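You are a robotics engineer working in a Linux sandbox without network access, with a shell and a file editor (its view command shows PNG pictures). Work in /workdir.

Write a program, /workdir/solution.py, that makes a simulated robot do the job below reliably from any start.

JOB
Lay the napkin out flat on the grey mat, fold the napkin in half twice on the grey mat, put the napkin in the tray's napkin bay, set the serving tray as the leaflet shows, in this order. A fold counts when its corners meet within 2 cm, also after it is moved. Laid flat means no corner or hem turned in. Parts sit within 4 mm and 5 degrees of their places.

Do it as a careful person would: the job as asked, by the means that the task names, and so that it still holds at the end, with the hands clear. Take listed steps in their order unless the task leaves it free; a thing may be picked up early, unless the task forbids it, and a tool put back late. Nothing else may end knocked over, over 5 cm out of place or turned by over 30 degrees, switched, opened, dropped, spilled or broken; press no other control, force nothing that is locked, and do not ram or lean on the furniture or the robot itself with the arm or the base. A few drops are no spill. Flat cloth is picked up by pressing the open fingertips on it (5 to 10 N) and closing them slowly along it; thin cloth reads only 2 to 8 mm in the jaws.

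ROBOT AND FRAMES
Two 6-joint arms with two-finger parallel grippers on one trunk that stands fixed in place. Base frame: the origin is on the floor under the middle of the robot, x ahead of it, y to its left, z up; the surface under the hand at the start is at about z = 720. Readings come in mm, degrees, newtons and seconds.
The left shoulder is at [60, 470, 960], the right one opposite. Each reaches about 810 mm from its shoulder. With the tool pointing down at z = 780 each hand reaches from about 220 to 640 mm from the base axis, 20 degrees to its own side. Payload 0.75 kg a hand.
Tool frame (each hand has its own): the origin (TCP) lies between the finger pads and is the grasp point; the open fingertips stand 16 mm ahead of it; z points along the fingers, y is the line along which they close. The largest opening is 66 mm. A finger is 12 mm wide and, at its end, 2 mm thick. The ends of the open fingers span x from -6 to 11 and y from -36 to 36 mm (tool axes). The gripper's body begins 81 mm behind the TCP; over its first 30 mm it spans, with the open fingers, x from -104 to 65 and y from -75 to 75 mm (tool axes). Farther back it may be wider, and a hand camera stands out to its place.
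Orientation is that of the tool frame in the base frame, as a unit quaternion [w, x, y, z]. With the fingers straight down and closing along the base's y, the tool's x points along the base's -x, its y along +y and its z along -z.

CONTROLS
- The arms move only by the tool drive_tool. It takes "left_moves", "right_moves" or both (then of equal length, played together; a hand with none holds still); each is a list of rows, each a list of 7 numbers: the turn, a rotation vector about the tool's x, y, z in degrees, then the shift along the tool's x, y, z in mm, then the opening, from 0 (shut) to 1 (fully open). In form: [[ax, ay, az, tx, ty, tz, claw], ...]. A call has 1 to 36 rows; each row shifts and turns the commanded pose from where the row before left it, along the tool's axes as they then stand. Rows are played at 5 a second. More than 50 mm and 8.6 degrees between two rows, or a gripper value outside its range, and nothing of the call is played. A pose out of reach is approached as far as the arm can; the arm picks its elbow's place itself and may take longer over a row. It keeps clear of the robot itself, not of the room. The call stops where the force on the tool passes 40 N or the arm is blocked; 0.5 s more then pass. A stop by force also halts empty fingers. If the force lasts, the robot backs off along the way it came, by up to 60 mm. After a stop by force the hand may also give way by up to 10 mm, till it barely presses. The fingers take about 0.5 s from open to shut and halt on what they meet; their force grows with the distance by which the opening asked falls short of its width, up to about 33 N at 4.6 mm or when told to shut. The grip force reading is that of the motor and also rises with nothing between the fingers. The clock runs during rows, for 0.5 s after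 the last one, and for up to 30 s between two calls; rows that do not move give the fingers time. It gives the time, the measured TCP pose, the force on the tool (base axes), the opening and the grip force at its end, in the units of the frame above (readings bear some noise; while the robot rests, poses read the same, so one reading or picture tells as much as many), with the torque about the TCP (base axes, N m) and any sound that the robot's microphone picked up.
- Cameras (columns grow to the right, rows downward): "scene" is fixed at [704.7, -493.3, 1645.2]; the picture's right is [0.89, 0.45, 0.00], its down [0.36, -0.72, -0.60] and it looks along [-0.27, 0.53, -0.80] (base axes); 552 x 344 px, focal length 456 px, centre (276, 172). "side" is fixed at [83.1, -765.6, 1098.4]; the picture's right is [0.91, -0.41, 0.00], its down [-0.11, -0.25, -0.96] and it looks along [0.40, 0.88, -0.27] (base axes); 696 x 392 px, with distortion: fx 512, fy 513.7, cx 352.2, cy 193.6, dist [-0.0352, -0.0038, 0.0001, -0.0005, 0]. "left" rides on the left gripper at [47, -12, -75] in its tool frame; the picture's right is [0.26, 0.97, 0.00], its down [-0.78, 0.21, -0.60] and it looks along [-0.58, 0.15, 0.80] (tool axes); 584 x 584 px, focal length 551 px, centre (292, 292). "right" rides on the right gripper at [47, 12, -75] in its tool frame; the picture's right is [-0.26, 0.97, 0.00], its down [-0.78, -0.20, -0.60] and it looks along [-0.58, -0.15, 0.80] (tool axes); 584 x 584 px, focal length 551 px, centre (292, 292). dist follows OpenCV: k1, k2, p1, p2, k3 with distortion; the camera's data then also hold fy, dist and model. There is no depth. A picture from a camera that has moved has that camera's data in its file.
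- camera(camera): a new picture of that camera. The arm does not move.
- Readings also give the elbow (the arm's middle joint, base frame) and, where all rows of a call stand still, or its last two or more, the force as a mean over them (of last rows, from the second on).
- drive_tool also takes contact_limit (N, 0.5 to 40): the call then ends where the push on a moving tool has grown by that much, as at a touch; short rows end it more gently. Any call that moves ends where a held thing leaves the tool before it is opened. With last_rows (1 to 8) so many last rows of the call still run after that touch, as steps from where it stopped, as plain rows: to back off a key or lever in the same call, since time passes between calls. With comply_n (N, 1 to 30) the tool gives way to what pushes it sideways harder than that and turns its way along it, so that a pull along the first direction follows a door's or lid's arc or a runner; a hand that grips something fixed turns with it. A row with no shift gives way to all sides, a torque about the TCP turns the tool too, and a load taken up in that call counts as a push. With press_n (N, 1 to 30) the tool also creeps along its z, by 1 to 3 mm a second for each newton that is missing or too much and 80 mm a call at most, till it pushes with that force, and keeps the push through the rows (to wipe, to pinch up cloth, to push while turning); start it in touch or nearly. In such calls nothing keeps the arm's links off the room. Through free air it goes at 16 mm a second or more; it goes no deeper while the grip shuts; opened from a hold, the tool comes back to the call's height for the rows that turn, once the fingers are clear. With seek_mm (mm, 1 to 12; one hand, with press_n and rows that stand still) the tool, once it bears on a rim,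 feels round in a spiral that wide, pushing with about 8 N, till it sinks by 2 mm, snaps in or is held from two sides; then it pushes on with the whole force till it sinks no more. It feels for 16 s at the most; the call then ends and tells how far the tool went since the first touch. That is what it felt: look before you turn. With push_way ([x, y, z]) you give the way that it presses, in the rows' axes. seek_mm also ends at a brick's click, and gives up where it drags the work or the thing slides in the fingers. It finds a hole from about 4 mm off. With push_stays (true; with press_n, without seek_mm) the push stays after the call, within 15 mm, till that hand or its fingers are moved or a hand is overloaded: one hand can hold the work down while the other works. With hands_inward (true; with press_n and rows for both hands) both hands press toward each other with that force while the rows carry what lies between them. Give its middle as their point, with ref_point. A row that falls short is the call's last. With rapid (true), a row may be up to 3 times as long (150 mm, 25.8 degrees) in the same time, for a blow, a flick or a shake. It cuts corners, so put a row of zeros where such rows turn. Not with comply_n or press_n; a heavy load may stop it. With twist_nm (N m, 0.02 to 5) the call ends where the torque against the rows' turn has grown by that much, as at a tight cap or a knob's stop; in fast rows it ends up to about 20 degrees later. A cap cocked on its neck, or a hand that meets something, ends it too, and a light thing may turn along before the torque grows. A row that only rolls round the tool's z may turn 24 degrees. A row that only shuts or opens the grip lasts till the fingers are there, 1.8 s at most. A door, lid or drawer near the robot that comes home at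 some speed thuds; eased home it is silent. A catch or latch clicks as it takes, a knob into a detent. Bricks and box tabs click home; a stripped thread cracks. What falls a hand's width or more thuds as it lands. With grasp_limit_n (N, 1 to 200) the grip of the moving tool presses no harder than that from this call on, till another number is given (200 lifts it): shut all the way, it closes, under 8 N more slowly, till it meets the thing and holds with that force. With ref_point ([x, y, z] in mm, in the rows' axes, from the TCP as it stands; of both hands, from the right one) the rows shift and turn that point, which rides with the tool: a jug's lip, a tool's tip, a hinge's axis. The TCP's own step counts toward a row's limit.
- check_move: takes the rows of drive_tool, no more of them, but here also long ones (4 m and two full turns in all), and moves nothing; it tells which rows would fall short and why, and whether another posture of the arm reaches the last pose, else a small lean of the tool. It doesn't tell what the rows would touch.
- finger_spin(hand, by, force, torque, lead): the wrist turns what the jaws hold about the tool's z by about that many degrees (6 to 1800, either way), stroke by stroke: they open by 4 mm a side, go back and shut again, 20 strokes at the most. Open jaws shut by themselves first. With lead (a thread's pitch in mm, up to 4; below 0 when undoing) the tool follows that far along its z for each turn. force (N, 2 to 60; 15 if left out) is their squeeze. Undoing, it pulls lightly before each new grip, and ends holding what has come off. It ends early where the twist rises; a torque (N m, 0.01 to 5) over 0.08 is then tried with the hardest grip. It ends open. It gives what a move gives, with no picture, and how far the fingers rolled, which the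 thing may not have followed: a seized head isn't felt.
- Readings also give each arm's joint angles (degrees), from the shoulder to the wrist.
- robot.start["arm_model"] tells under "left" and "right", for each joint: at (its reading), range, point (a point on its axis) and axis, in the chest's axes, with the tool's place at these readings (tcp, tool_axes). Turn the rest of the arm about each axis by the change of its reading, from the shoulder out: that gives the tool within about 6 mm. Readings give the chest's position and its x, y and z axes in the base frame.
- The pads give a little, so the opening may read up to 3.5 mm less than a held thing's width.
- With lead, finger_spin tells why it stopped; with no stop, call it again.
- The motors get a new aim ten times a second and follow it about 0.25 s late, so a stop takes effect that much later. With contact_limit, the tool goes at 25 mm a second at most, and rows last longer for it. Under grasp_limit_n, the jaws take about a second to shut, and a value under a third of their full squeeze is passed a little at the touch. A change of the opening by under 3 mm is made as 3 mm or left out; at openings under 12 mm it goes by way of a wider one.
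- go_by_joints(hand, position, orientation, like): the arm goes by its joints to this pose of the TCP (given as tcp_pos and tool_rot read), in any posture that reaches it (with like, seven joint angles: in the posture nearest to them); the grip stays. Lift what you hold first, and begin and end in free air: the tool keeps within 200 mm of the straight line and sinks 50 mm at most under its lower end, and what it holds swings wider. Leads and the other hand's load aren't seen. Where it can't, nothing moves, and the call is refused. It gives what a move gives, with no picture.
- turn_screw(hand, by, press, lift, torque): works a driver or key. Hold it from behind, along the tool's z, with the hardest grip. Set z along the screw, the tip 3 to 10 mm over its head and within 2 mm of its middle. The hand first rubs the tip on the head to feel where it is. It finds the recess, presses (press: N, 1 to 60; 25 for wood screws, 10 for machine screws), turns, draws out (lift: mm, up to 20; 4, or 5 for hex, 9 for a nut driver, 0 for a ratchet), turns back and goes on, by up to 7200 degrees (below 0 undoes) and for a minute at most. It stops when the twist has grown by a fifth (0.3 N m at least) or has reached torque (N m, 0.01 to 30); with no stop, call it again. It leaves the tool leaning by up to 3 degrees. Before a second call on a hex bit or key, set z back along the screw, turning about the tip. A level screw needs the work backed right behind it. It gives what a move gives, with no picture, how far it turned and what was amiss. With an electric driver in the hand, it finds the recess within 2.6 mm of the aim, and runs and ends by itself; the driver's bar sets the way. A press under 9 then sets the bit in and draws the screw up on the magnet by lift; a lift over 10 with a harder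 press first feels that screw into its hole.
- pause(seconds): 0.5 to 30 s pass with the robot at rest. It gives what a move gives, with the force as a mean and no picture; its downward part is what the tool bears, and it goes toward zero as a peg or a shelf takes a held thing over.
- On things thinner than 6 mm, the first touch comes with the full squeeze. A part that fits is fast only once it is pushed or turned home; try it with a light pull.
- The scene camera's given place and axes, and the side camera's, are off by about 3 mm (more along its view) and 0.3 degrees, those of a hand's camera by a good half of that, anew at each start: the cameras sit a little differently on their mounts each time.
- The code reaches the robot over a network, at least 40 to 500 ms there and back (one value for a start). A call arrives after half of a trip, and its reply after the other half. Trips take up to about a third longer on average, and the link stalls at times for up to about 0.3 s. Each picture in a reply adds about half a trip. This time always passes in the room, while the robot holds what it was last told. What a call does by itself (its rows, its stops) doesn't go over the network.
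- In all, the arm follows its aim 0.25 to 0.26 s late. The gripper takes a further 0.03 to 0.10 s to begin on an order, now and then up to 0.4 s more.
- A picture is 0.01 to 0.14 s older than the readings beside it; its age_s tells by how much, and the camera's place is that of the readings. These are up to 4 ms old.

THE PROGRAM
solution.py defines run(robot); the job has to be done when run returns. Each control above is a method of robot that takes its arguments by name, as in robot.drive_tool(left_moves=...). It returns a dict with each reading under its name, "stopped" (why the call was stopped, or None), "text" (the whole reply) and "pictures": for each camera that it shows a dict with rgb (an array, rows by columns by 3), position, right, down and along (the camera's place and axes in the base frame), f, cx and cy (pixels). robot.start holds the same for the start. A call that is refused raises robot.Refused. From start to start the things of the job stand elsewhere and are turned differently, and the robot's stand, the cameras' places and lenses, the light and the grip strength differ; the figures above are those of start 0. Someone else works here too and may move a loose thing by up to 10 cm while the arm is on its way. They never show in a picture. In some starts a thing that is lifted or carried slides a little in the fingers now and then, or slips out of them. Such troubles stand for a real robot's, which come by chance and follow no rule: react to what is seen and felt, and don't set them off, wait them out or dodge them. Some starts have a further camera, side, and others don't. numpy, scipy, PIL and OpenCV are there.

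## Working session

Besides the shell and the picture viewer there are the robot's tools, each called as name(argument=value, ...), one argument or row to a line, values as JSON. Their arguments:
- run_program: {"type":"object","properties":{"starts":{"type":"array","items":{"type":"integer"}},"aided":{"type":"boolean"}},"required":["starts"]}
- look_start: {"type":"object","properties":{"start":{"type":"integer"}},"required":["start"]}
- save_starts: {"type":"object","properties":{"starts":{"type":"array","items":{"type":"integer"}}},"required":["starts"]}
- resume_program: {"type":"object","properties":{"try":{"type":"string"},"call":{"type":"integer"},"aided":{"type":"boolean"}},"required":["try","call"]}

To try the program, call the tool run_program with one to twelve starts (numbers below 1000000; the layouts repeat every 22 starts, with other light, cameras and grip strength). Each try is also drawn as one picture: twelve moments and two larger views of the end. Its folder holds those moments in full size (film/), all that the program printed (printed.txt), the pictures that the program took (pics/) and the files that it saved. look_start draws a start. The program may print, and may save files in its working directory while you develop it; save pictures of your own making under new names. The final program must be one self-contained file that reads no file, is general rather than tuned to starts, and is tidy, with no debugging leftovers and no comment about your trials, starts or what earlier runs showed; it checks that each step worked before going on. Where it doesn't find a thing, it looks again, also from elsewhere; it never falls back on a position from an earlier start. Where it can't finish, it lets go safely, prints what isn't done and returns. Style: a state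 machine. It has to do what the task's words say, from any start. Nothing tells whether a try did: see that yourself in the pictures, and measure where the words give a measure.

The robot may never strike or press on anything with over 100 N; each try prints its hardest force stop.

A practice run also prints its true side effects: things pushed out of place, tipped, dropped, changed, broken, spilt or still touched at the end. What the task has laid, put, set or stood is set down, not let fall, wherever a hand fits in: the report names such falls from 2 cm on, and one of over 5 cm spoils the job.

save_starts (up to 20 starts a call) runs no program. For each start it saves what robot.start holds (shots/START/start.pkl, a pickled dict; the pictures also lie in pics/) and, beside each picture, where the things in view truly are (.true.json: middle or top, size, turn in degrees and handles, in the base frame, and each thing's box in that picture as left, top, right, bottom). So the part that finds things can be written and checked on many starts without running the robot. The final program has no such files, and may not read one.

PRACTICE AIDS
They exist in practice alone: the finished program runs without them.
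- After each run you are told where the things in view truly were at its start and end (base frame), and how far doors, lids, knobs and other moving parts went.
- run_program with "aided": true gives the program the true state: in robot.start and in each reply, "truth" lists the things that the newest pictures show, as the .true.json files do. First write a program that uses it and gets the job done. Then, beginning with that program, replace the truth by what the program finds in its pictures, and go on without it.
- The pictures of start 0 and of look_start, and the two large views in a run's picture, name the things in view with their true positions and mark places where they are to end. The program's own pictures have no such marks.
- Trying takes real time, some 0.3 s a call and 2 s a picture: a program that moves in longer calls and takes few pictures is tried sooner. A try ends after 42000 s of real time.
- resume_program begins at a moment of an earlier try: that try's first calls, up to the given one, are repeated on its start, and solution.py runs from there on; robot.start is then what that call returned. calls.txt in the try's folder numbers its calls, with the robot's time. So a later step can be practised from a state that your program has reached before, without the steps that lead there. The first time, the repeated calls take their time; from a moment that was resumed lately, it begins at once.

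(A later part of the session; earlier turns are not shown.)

View /workdir/view/m.png

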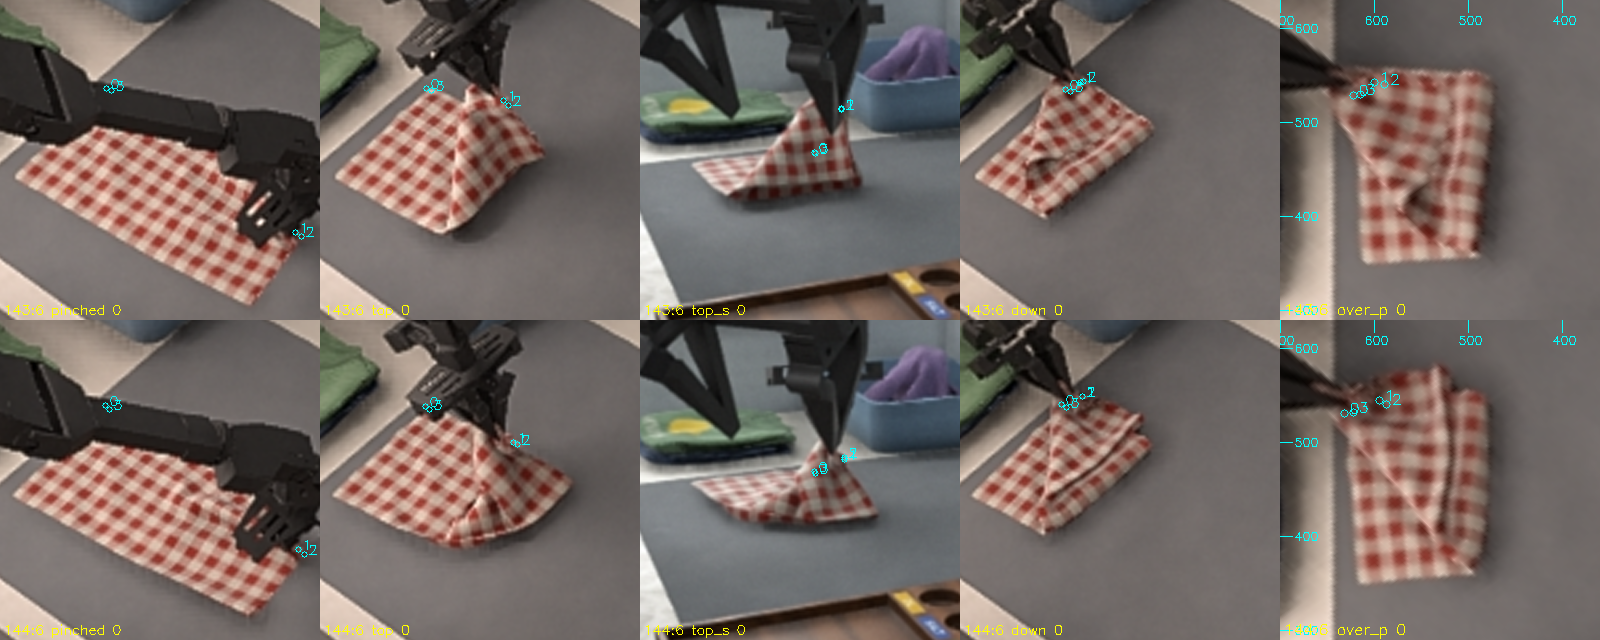

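```bash
cd /workdir && ls && wc src/*.py dev/*.py && cat mk.sh && cat src/a_core.py
```

```text
__pycache__
cmd
dev
go.sh
mk.sh
old
pics
plan.json
runs
shots
solution.py
src
src_103
src_130
start0
tools
var
view
   572   3452  27312 src/a_core.py
    71    434   3563 src/b_calib.py
    98    484   3949 src/c_plan.py
   150    987   8397 src/d_cloth_sight.py
   435   3014  25078 src/f_cloth.py
    84    445   4206 src/h_job.py
    76    500   4361 src/z_dev.py
    73    250   4097 dev/base.py
    24     45   1090 dev/c1.py
    10     27   1032 dev/e1.py
    15     44    928 dev/e10.py
    11     36   1014 dev/e11.py
     8     20    518 dev/e12.py
    22     50   1357 dev/e13.py
     5     10    322 dev/e14.py
    12     37    756 dev/e15.py
    10     45    616 dev/e16.py
    19     68   1428 dev/e17.py
    14     53    975 dev/e18.py
    20     64   1091 dev/e19.py
    14     48   1096 dev/e2.py
     7     17    459 dev/e20.py
    13     43    988 dev/e21.py
    16     49    789 dev/e22.py
    11     43    707 dev/e23.py
     8     17    491 dev/e24.py
    17     40    940 dev/e25.py
     4     14    346 dev/e26.py
    24     85   1987 dev/e27.py
    15     55   1261 dev/e28.py
    15     63   1379 dev/e29.py
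    10     34    629 dev/e3.py
     8     22    593 dev/e30.py
    24     73   1860 dev/e31.py
     6     22    610 dev/e32.py
     9     34    789 dev/e33.py
    14     40    948 dev/e34.py
     7     23    485 dev/e35.py
     5     18    321 dev/e36.py
    10     32    748 dev/e37.py
    14     41    887 dev/e38.py
     9     32    621 dev/e39.py
    13     30    759 dev/e4.py
    12     37    790 dev/e40.py
     4     15    289 dev/e41.py
    12     36    811 dev/e42.py
     6     19    398 dev/e5.py
     6     19    302 dev/e6.py
    10     31    584 dev/e7.py
    19     50   1287 dev/e8.py
    11     28    814 dev/e9.py
    99    319   5620 dev/lib1.py
   148    528  10706 dev/lib2.py
    18    101    967 dev/main.py
    17     31    825 dev/s1.py
    50    428   3158 dev/x.py
    15    159   1091 dev/x1.py
  2429  12741 139425 total
cd /workdir; F=""; for n in "$@"; do F="$F dev/$n.py"; done; cat src/[a-y]_*.py src/z_dev.py $F > solution.py; python3 -m py_compile solution.py
"""Lay out and fold a napkin, put it in the tray's bay and set the condiment tray.

Lengths are in mm and angles in degrees; places are in the robot's base frame.
"""
import warnings

import cv2
import numpy as np
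from scipy import ndimage
from scipy.optimize import least_squares
from scipy.spatial.transform import Rotation

TABLE = 720.0
UP = np.array([0.0, 0.0, 1.0])


class Trouble(Exception):
    """A step did not work out."""


# ---------------------------------------------------------------- geometry

def turn(*vector):
    return Rotation.from_rotvec(np.ravel(vector), degrees=True).as_matrix()


def turn_vector(matrix):
    return Rotation.from_matrix(matrix).as_rotvec(degrees=True)


def turn_between(a, b):
    axis = np.cross(a, b)
    return turn(unit(axis) * np.degrees(np.arctan2(norm(axis), np.dot(a, b))))


def norm(v):
    return np.linalg.norm(v, axis=-1)


def unit(v):
    v = np.asarray(v, float)
    return v / np.maximum(norm(v), 1e-9)[..., None]


def heading(angle):
    return np.array([np.cos(np.radians(angle)), np.sin(np.radians(angle)), 0.0])


def bearing(v):
    return np.degrees(np.arctan2(v[1], v[0]))


def wrap(angle, period=360.0):
    return (angle + period / 2) % period - period / 2


def at(p, z):
    return np.array([p[0], p[1], z], float)


def ease(t):
    return t * t * (3 - 2 * t)


# -------------------------------------------------------------------- arms

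JAW = 66.0          # widest opening
TIP = 16.0          # the fingertips stand this far ahead of the TCP
ROLL = 168.0        # the wrist rolls this far either way
FINGERS_DOWN = np.diag([-1.0, 1.0, -1.0])
CAMERA_PLACE, CAMERA_SIGHT = np.array([47.0, -12.0, -75.0]), np.array([-0.58, 0.15, 0.80])


def facing(yaw, lean=0.0, side=0.0):
    """Tool axes with the fingers down and closing across yaw, then leaning toward it and to its left."""
    return turn(0, 0, yaw) @ turn(side, -lean, 0) @ FINGERS_DOWN


class Arm:
    """Kinematics of one arm, with the offsets between its motors and its links."""

    LINKS = np.array([[0, 0, 0], [60, 0, 300], [0, 0, 300], [0, 0, 0], [0, 0, 0], [0, 0, 200]], float)
    MOVING = [0, 1, 3, 4, 5, 6]
    GIVE = np.array([0, 1.75, 2.1, 0, 0, 0]) * 1e-4     # degrees for each N mm
    BENCH = np.array([208.0, 615.0, 836.0])     # a corner of the bench that the arms stand on
    HAND = np.array([[0, 0, 16, 26], [0, 0, -40, 26], [-30, 0, -96, 44], [0, 0, -96, 38], [0, 0, -150, 14],
                     [0, 0, -200, 10], [0, 60, -96, 24], [0, -60, -96, 24]], float)  # balls round the hand: place in tool axes, radius

    def __init__(self, name, start):
        model = start["arm_model"][name]
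        self.name, self.side = name, 1 if name == "left" else -1
        self.shoulder = np.array(model["point"][1]) + start["chest position"]
        s = model["axis"][0][2]
        self.axes = np.array([[0, 0, s], [0, 1, 0], [0, 1, 0], [0, 0, s], [0, 1, 0], [0, 0, s]], float)
        self.limits = np.array(model["range"])[self.MOVING]
        self.offsets = np.zeros(6)
        self.mount = np.zeros(6)
        self.lag = np.zeros(6)
        self.read(start)
        self.command = self.read_pose
        self.opening = min(self.width, JAW)

    def read(self, reply):
        w, x, y, z = reply[self.name + "_tool_rot"]
        self.read_pose = (np.array(reply[self.name + "_tcp_pos"]), Rotation.from_quat([x, y, z, w]).as_matrix())
        self.joints = np.array(reply[self.name + "_joint angles"])[self.MOVING]
        self.width = reply[self.name + "_grip_width"]
        self.force = np.array(reply.get(self.name + "_mean force", reply[self.name + "_force"]))

    def chain(self, q):
        """The tool's pose, and each joint's axis and place."""
        p, R, axes, places = self.shoulder, np.eye(3), [], []
        for axis, link, angle in zip(self.axes, self.LINKS, q):
            axes.append(R @ axis)
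            places.append(p)
            R = R @ turn(axis * angle)
            p = p + R @ link
        return p, R, np.array(axes), np.array(places)

    def solve(self, p, R, near=np.zeros(6)):
        """Joint angles for a pose, elbow up and forearm rolled as in near; None if it is too far or too near."""
        wrist = p - R @ self.LINKS[5] - self.shoulder
        upper, fore, far = norm(self.LINKS[1]), norm(self.LINKS[2]), norm(wrist)
        if not 60 < far < upper + fore - 2:
            return None
        crank = np.degrees(np.arctan2(self.LINKS[1, 0], self.LINKS[1, 2]))
        lean = np.degrees(np.arctan2(norm(wrist[:2]), wrist[2])
                          - np.arccos((upper ** 2 + far ** 2 - fore ** 2) / (2 * upper * far)))
        bend = np.degrees(np.arccos((far ** 2 - upper ** 2 - fore ** 2) / (2 * upper * fore)))
        rest = (turn(0, 0, bearing(wrist)) @ turn(0, lean + bend, 0)).T @ R
        s = self.axes[0, 2]
        roll = s * near[3] + wrap(bearing(rest[:, 2]) - s * near[3], 180)
        rest = turn(0, 0, -roll) @ rest
        pitch = np.degrees(np.arctan2(rest[0, 2], rest[2, 2]))
        spin = bearing((turn(0, -pitch, 0) @ rest)[:, 0])
        return np.array([s * bearing(wrist), lean - crank, bend + crank, s * roll, pitch, s * spin])

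    def reaches(self, p, R, spare=1.0):
        q, margin = self.solve(p, R), spare * np.array([2, 2, 2, 5, 5, 5])
        if q is None or not 23 + margin[2] < q[2] < 155 - margin[2]:
            return False
        hand = p + self.HAND[:, :3] @ R.T
        if np.any(norm(np.maximum(np.abs(hand) - self.BENCH, 0)) < self.HAND[:, 3] + 4 * spare):
            return False
        q = q - self.offsets
        return bool(np.all(q > self.limits[:, 0] + margin) and np.all(q < self.limits[:, 1] - margin))

    def line(self, first, p, R):
        """Joint angles that take the TCP straight from a posture to a pose, without swinging the wrist over."""
        last = self.solve(p, R)
        if last is None:
            raise Trouble(f"the {self.name} hand cannot reach {np.round(p)}")
        ends = np.array([[*place, *self.stance(place, axes)] for place, axes in (self.chain(first)[:2], (p, R))])
        keys = np.linspace(*ends, 13)
        try:
            q = [first]
            for key in keys[1:-1]:
                q.append(self.solve(key[:3], self.nearest_attitude(key[:3], *key[3:], spare=0.0), q[-1]))
            q = np.array(q + [self.solve(p, R, q[-1])])
            steps = np.abs(np.diff(q[:, 3:], axis=0))
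            if (steps.max() < 40 and np.abs(q[:, 3]).max() < 140 and np.abs(q[:, 5]).max() < 174
                    and steps[np.abs(q[1:, 4]) < 8, 0].sum() < 6):
                return q
        except Trouble:
            pass
        if abs(last[4]) < 3:
            last[3], last[5] = first[3], np.clip(last[3] + last[5] - first[3], -ROLL, ROLL)
        q = np.linspace(first, last, 13)
        share = np.concatenate([[0], np.cumsum(np.clip(np.abs(q[1:, 4] + q[:-1, 4]) / 2 - 6, 0.01, 15))])
        rolled = first[3] + (last[3] - first[3]) * share / share[-1]
        q[:, 3], q[:, 5] = rolled, np.clip(q[:, 5] + q[:, 3] - rolled, -174, 174)
        for joints, key in zip(q[1:-1], keys[1:-1]):
            for _ in range(4):
                here, _, axes, places = self.chain(joints)
                step = np.linalg.lstsq(np.cross(axes[:3], here - places[:3]).T, key[:3] - here, rcond=0.05)[0]
                joints[:3] = np.clip(joints[:3] + np.clip(np.degrees(step), -15, 15), [-170, -100, 25], [170, 68, 153])
        return q

    def yielding(self, q, newtons):
        """How far beyond a posture the soft joints must be sent to press down that hard in it."""
        p, _, axes, places = self.chain(q)
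        return (np.cross(p - places, -UP) * axes).sum(1) * self.GIVE * newtons

    def error(self, q, offsets=None):
        """The shift and turn that take a read pose to the true one."""
        p, R = self.chain(q)[:2]
        true_p, true_R = self.chain(q + (self.offsets if offsets is None else offsets))[:2]
        change = true_R @ R.T
        return true_p - change @ p, change

    @property
    def pose(self):
        shift, change = self.error(self.joints)
        return shift + change @ self.read_pose[0], change @ self.read_pose[1]

    @property
    def place(self):
        return self.pose[0]

    @property
    def tips(self):
        p, R = self.pose
        return p + R[:, 2] * TIP

    @property
    def holds(self):
        return self.opening == 0 and self.width > 0.25

    def azimuth(self, p):
        return bearing(np.asarray(p[:2]) - self.shoulder[:2])

    def attitude(self, p, lean=0.0, roll=0.0, side=0.0):
        """Fingers down, rolled about themselves, then leaning away from the shoulder and to its left."""
        return facing(self.azimuth(p), lean, side) @ turn(0, 0, -roll)

    def stance(self, p, R):
        """The lean, roll and side that attitude() takes for this pose."""
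        local = turn(0, 0, -self.azimuth(p)) @ R
        swing = turn_between(-UP, local[:, 2])
        side, back, _ = turn_vector(swing)
        return -back, bearing((swing.T @ local @ FINGERS_DOWN)[:, 0]), side

    def nearest_attitude(self, p, lean, roll, side=0.0, spare=1.0):
        """The attitude, with its lean changed as little as the arm's reach demands."""
        for change in sorted(range(-70, 71), key=abs):
            R = self.attitude(p, lean + change, roll, side)
            if self.reaches(p, R, spare):
                return R
        raise Trouble(f"the {self.name} hand cannot reach {np.round(p)}")

    def aim(self, p, lean=0.0, yaw=None, opening=None):
        """A stop for Body.go(); with the fingers down the camera looks toward yaw and they close across it."""
        return self.rolled(p, lean, 0.0 if yaw is None else np.clip(wrap(yaw - self.azimuth(p)), -ROLL, ROLL), opening)

    def rolled(self, p, lean, roll, opening=None):
        p = np.asarray(p, float)
        return p, self.nearest_attitude(p, lean, roll), opening

    def handy(self, p, yaw):
        """Of yaw and its opposite, the one that rolls the wrist less."""
        return self.azimuth(p) + wrap(yaw - self.azimuth(p), 180)

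    def poised(self, spot, R, opening=None):
        """A stop with the fingertips on a spot, leaning away from R as little as the reach demands."""
        out = np.cross(heading(self.azimuth(spot)), UP)
        for lean in sorted(range(-30, 61, 2), key=abs):
            axes = turn(out * lean) @ R
            if self.reaches(spot - axes[:, 2] * TIP, axes, 1.5):
                return spot - axes[:, 2] * TIP, axes, opening
        raise Trouble(f"the {self.name} hand cannot reach {np.round(spot)}")

    def standing(self, spot, yaw, lean=0.0):
        """Tool axes with both fingertips on a spot, closing across yaw and leaning as near to lean as may be."""
        for change in sorted(range(-44, 45, 2), key=abs):
            R = facing(yaw, lean + change)
            if all(self.reaches(spot - R[:, 2] * TIP + rise * UP, R, spare) for rise, spare in ((-24, 0), (0, 1.5), (50, 1.5))):
                return R
        raise Trouble(f"the {self.name} hand cannot stand at {np.round(spot)}")

    def pointing(self, p, yaw, lean, opening=None):
        """A stop with the fingers as near to that yaw and lean as the reach allows."""
        ways = [(way, change) for way in np.linspace(yaw, self.azimuth(p), 6) for change in range(-30, 22, 3)]
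        for way, change in sorted(ways, key=lambda option: abs(option[0] - yaw) + abs(option[1])):
            if self.reaches(p, facing(way, lean + change)):
                return p, facing(way, lean + change), opening
        raise Trouble(f"the {self.name} hand cannot reach {np.round(p)}")

    def within_reach(self, x, radius):
        """The spot on the table at that x and that far from the shoulder, toward the other arm."""
        across = np.sqrt(radius ** 2 - (x - self.shoulder[0]) ** 2)
        return np.array([x, self.shoulder[1] - self.side * across, TABLE])

    def overlooking(self, spot, height):
        """A stop from which the camera looks down at a spot, as steeply as the arm allows."""
        out = heading(self.azimuth(spot))
        ways = [(slant, share) for slant in range(0, 66, 3) for share in (1.0, 0.88, 0.76)]
        for slant, share in sorted(ways, key=lambda way: way[0] - 200 * way[1]):
            stop = self.sighting(spot + height * share * (turn(np.cross(out, UP) * slant) @ UP), spot, bearing(out))
            if stop:
                return stop
        raise Trouble(f"the {self.name} camera cannot look at {np.round(spot)}")

    def sighting(self, eye, target, yaw=None):
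        """A stop that puts the hand's camera at eye, looking at target; None if it is out of reach."""
        mirror = np.array([1, self.side, 1])
        way = unit(np.asarray(target, float) - eye)
        yaw = bearing(way) if yaw is None else yaw
        tilt = np.degrees(np.arctan2(way @ heading(yaw), -way[2]))
        R = facing(yaw, tilt - 36)
        R = turn_between(R @ (CAMERA_SIGHT * mirror), way) @ R
        p = eye - R @ (CAMERA_PLACE * mirror)
        return (p, R, JAW) if self.reaches(p, R) else None


# ---------------------------------------------------------------- pictures

FINGER_SHAPES = ([[0, 118], [135, 105], [132, 195], [0, 435]],
                 [[445, 245], [472, 192], [584, 255], [584, 584], [505, 584]])


class View:
    """A picture with its camera; a hand camera's place follows the arm's calibration."""

    def __init__(self, name, picture, arm=None):
        self.name, self.arm, self.rgb = name, arm, np.asarray(picture["rgb"])
        self.focal = np.array([picture["f"], picture.get("fy", picture["f"])])
        self.centre = np.array([picture["cx"], picture["cy"]])
        self.bulge = np.array(picture.get("dist", [0.0, 0.0]))[:2]
        u, _, v = np.linalg.svd(np.array([picture["right"], picture["down"], picture["along"]]).T)
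        self.given = (np.array(picture["position"], float), u @ v)
        self.joints = arm.joints if arm else None
        self.width = arm.width if arm else None
        self.locate()

    def located(self, offsets, mount):
        p, R = self.given
        shift, change = self.arm.error(self.joints, offsets)
        return shift + change @ (p + R @ mount[3:]), change @ R @ turn(mount[:3])

    def locate(self):
        self.eye, self.axes = self.located(self.arm.offsets, self.arm.mount) if self.arm else self.given

    def project(self, points):
        """Pixel indices of points; those behind the camera land far outside."""
        c = (np.asarray(points, float) - self.eye) @ self.axes
        x = np.where(c[..., 2:] > 1, c[..., :2] / np.maximum(c[..., 2:], 1), 50.0)
        r2 = np.minimum((x ** 2).sum(-1, keepdims=True), 1.5)
        return x * (1 + self.bulge[0] * r2 + self.bulge[1] * r2 ** 2) * self.focal + self.centre - 0.5

    def own_rays(self, pixels):
        x = seen = (np.asarray(pixels, float) + 0.5 - self.centre) / self.focal
        for _ in range(4):
            r2 = (x ** 2).sum(-1, keepdims=True)
            x = seen / (1 + self.bulge[0] * r2 + self.bulge[1] * r2 ** 2)
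        return unit(np.concatenate([x, np.ones_like(x[..., :1])], -1))

    def on_level(self, pixels, z):
        rays = self.own_rays(pixels) @ self.axes.T
        return self.eye + rays * ((z - self.eye[2]) / np.minimum(rays[..., 2:], -1e-3))

    def shows(self, image, points):
        """What an image of this view holds at a grid of points; NaN where they are not seen."""
        image = image.astype(np.float32)
        image[self.free() == 0] = np.nan
        return cv2.remap(image, self.project(points).astype(np.float32), None, cv2.INTER_LINEAR,
                         borderValue=(np.nan,) * 3)

    def free(self):
        """The part of the picture that the open fingers leave free."""
        mask = np.ones(self.rgb.shape[:2], np.uint8)
        if self.arm:
            for shape in FINGER_SHAPES:
                cv2.fillPoly(mask, [np.array(shape)], 0)
            mask = cv2.erode(mask if self.name == "left" else mask[:, ::-1].copy(), np.ones((11, 11), np.uint8))
        return mask


# ------------------------------------------------------------------ motion

class Body:
    """Both arms and the cameras, moved in true poses."""

    ROW_MM, ROW_DEGREES, ROWS = 46.0, 7.9, 36

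    def __init__(self, robot):
        self.robot = robot
        self.left, self.right = Arm("left", robot.start), Arm("right", robot.start)
        self.arms = (self.left, self.right)

    def other(self, arm):
        return self.right if arm is self.left else self.left

    def take(self, reply):
        for arm in self.arms:
            arm.read(reply)
        return reply

    def view(self, camera):
        arm = camera if isinstance(camera, Arm) else None
        name = arm.name if arm else camera
        return View(name, self.robot.camera(camera=name)["pictures"][name], arm)

    def wait(self, seconds):
        self.take(self.robot.pause(seconds=seconds))

    def drive(self, aims, **options):
        """Play rows through the aims, {arm: [(place, axes, opening), ...]} as the motors read them.

        Returns why they were cut short, or None.
        """
        count = len(next(iter(aims.values())))
        for first in range(0, count, self.ROWS):
            moves = {}
            for arm, poses in aims.items():
                rows = moves[arm.name + "_moves"] = []
                for p, R, opening in poses[first:first + self.ROWS]:
                    last_p, last_R = arm.command
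                    row = [*turn_vector(last_R.T @ R), *(last_R.T @ (p - last_p)), np.clip(opening / JAW, 0, 1)]
                    rows.append([float(v) for v in row])
                    arm.command, arm.opening = (p, R), opening
            reply = self.take(self.robot.drive_tool(**moves, **options))
            stopped = reply["stopped"] or next((key for key in reply if "out of reach" in key), None)
            if stopped or "press_n" in options:
                for arm in aims:
                    arm.command = arm.read_pose
            if stopped:
                return stopped
        return None

    def follow(self, curves, speed=200.0, **options):
        """Move along curves, {arm: t -> (joint angles, opening)} with t from 0 to 1, at up to speed mm/s."""
        gaps = {}
        for arm, curve in curves.items():
            p, R = arm.chain(curve(0)[0] - arm.offsets)[:2]
            gaps[arm] = arm.command[0] - p, turn_vector(arm.command[1] @ R.T)

        def aims_at(arm, times):
            for t in times:
                q, opening = curves[arm](t)
                p, R = arm.chain(q - arm.offsets)[:2]
                left = max(0.0, 1 - 4 * t)
                yield p + gaps[arm][0] * left, turn(gaps[arm][1] * left) @ R, opening

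        fine = np.linspace(0, 1, 61)
        effort = np.zeros(len(fine) - 1)
        for arm, curve in curves.items():
            poses = list(aims_at(arm, fine))
            effort = np.maximum(effort, np.abs(np.diff([curve(t)[0] for t in fine], axis=0)).max(1) / 14)
            effort = np.maximum(effort, [max(norm(b[0] - a[0]) / min(speed / 5, self.ROW_MM),
                                             norm(turn_vector(a[1].T @ b[1])) / self.ROW_DEGREES)
                                         for a, b in zip(poses, poses[1:])])
        done = np.concatenate([[0], np.cumsum(effort + 1e-6)])
        ramp = 2 if done[-1] > 2 else 0
        for count in range(int(np.ceil(done[-1])) + ramp, 400):
            steps = np.minimum(np.minimum(np.arange(count) + 1, count - np.arange(count)), ramp + 1)
            times = np.interp(np.cumsum(steps) / steps.sum() * done[-1], done, fine)
            aims = {arm: list(aims_at(arm, times)) for arm in curves}
            if all(norm(b[0] - a[0]) < 49.5 and norm(turn_vector(a[1].T @ b[1])) < 8.5
                   for arm, poses in aims.items() for a, b in zip([arm.command] + poses, poses)):
                return self.drive(aims, **options)
        raise Trouble("no smooth way was found for the arm")

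    def route(self, arm, *stops):
        """A curve from here through stops (place, axes, opening); None keeps a value."""
        joints, openings = [arm.joints + arm.offsets], [arm.opening]
        for p, R, opening in stops:
            if R is None:
                R = arm.nearest_attitude(p, *arm.stance(*arm.chain(joints[-1])[:2]))
            joints += list(arm.line(joints[-1], p, R)[1:])
            openings.append(openings[-1] if opening is None else opening)
        table = np.column_stack([joints, np.interp(np.linspace(0, 1, len(joints)), np.linspace(0, 1, len(openings)), openings)])

        def curve(t):
            row = np.array([np.interp(t, np.linspace(0, 1, len(table)), column) for column in table.T])
            return row[:6], row[6]
        return curve

    def move(self, stops, **options):
        """Take arms through their stops, {arm: [stop, ...]}; a way that falls short is taken up again."""
        for _ in range(3):
            stopped = self.follow({arm: self.route(arm, *way) for arm, way in stops.items()}, **options)
            if not stopped:
                return
            if "out of reach" not in stopped:
                raise Trouble(stopped)
            stops = {arm: way[-1:] for arm, way in stops.items()}
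        raise Trouble("an arm did not get where it was sent")

    def go(self, arm, *stops, **options):
        self.move({arm: stops}, **options)

    def go_both(self, left_stops, right_stops, **options):
        self.move({self.left: left_stops, self.right: right_stops}, **options)

    def grip(self, arm, opening, rows=1, **options):
        return self.drive({arm: [(*arm.command, w) for w in np.linspace(arm.opening, opening, rows + 1)[1:]]},
                          **options)

    def shift(self, arm, by, rows=1, **options):
        """Move the command by a true shift, leaving the joints' lag as it is."""
        p, R = arm.command
        by = arm.error(arm.joints)[1].T @ np.asarray(by, float)
        return self.drive({arm: [(p + by * (k + 1) / rows, R, arm.opening) for k in range(rows)]}, **options)

    def settle(self, arm, p, R=None, within=1.5, tries=3):
        """Work off what the soft joints lag behind a pose."""
        for _ in range(tries):
            here, axes = arm.pose
            twist = np.zeros(3) if R is None else turn_vector(R @ axes.T)
            if norm(p - here) < within and norm(twist) < within / 2:
                break
            step = (p - here) * min(1.0, 20 / max(norm(p - here), 1e-6))
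            if self.drive({arm: [(arm.command[0] + step, turn(np.clip(twist, -3, 3)) @ arm.command[1], arm.opening)]}):
                break

    def bear(self, arm, poses, newtons):
        """Press the fingertips down through poses (place of the tips, axes, opening)."""
        aims = []
        for tips, R, opening in poses:
            q = arm.solve(tips - R[:, 2] * TIP, R, arm.joints)
            aims.append((*arm.chain(q + arm.yielding(q, newtons) + arm.lag - arm.offsets)[:2], opening))
        return self.drive({arm: aims})

    def touch(self, arm, spot, R, opening, within=2.0):
        """Set the fingertips down on a spot; returns the spot at the height at which they met it."""
        over, miss = spot - R[:, 2] * TIP, np.zeros(3)
        self.go(arm, (over + 50 * UP, R, opening), (over + 20 * UP, R, opening), speed=160)
        for tries_left in (2, 1, 0):
            for height in (14, 7):
                self.settle(arm, over + height * UP - miss, R, within=1.0, tries=1)
            if arm.tips[2] > spot[2] + 11:
                self.settle(arm, over + 7 * UP - miss, R, within=1.0, tries=1)
            arm.lag = arm.solve(*arm.command, arm.joints) - arm.solve(*arm.read_pose, arm.joints)
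            self.bear(arm, [(spot - miss + UP * z, R, opening) for z in (3, 0, 0)], 2)
            for _ in range(4):
                height = arm.tips[2]
                self.bear(arm, [(at(spot - miss, height), R, opening)], 4)
                if height - arm.tips[2] < 1.2:
                    break
            off = at(arm.tips - spot, 0)
            if not tries_left or abs(off @ R[:, 1]) < within and norm(off) < 2.5 * within:
                return at(spot - miss, arm.tips[2])
            miss = miss + 0.6 * off
            self.go(arm, (over + 30 * UP, R, opening))

    def pinch(self, arm, spot, R, opening, newtons=5.0, within=2.0, ridge=None):
        """Gather flat cloth between the fingertips; two layers are first pushed up into a ridge that wide."""
        spot = self.touch(arm, spot, R, JAW if ridge else opening, within)
        if ridge:
            self.bear(arm, [(spot, R, width) for width in [JAW, *np.linspace(JAW, ridge, 10)]], newtons)
            hop = ((6, ridge), (12, ridge), (12, ridge), (12, opening), (12, opening), (6, opening))
            self.bear(arm, [(spot + UP * rise, R, width) for rise, width in hop], 0)
            nap('ridge')  #D
            self.bear(arm, [(spot, R, opening)] * 2, newtons)
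        widths = [opening, *np.linspace(opening, 0, 2 + int(opening / 5))]
        for attempt in range(6):
            stopped = self.bear(arm, [(spot, R, width) for width in widths], newtons)
            if not stopped and arm.width < 5:
                break
            if not stopped:
                log('   pinch w', arm.width, 'F jam')  #D
                aside = spot + R[:, 1] * 6 * (-1) ** attempt
                self.bear(arm, [(spot, R, 18), (aside, R, 18), (aside, R, 12), (aside, R, 6)], newtons)
            widths = np.linspace(min(arm.width, arm.opening + 4), 0, 2 + int(arm.width / 5))
        log('   pinch', spot, 'tips', arm.tips - spot, 'w', arm.width, 'F', arm.force)  #D
        if not arm.holds:
            self.let_go(arm)
            raise Trouble("the fingers gathered no cloth")

    def slide(self, arm, spot, goal, yaw, turned=0.0):
        """Press the open fingertips on cloth and take it along to the goal, on an arc if it is to turn."""
        way, shares = at(goal - spot, 0), ease(np.linspace(0, 1, 4 + int(max(norm(goal - spot) / 18, abs(turned) / 3.5))))
        first, last = arm.standing(spot, yaw - turned / 2), arm.standing(goal, yaw + turned / 2)
        spot = self.touch(arm, spot, first, 40, within=6)
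        chords = shares * np.sinc(shares * turned / 360) / np.sinc(turned / 360)
        self.bear(arm, [(spot + turn(0, 0, (t - 1) * turned / 2) @ way * chord, turn(turn_vector(last @ first.T) * t) @ first, 40)
                        for t, chord in zip(shares, chords)], 6)
        self.go(arm, (arm.place + 60 * UP, None, None))

    def smooth_out(self, arm, way):
        """Set pinched cloth down that way on, and stroke it flat with the opening fingers."""
        tips, R = arm.tips, arm.pose[1]
        spot, arm.lag = at(tips + way, TABLE), np.zeros(6)
        self.go(arm, (spot - way * 0.4 + 12 * UP - R[:, 2] * TIP, R, None), speed=80)
        self.bear(arm, [(spot, R, 0)], 1)
        self.bear(arm, [(spot, R, opening) for opening in (0, 14, 28, 42)], 3)
        self.go(arm, (arm.place + 90 * UP, None, None))

    def let_go(self, arm, back=(0, 0, 0)):
        """Open a little, so that the fingers take no cloth along, and rise."""
        self.grip(arm, 24, 2)
        self.go(arm, (arm.place + back + 20 * UP, None, None), (arm.place + back + 90 * UP, None, JAW), speed=140)
```

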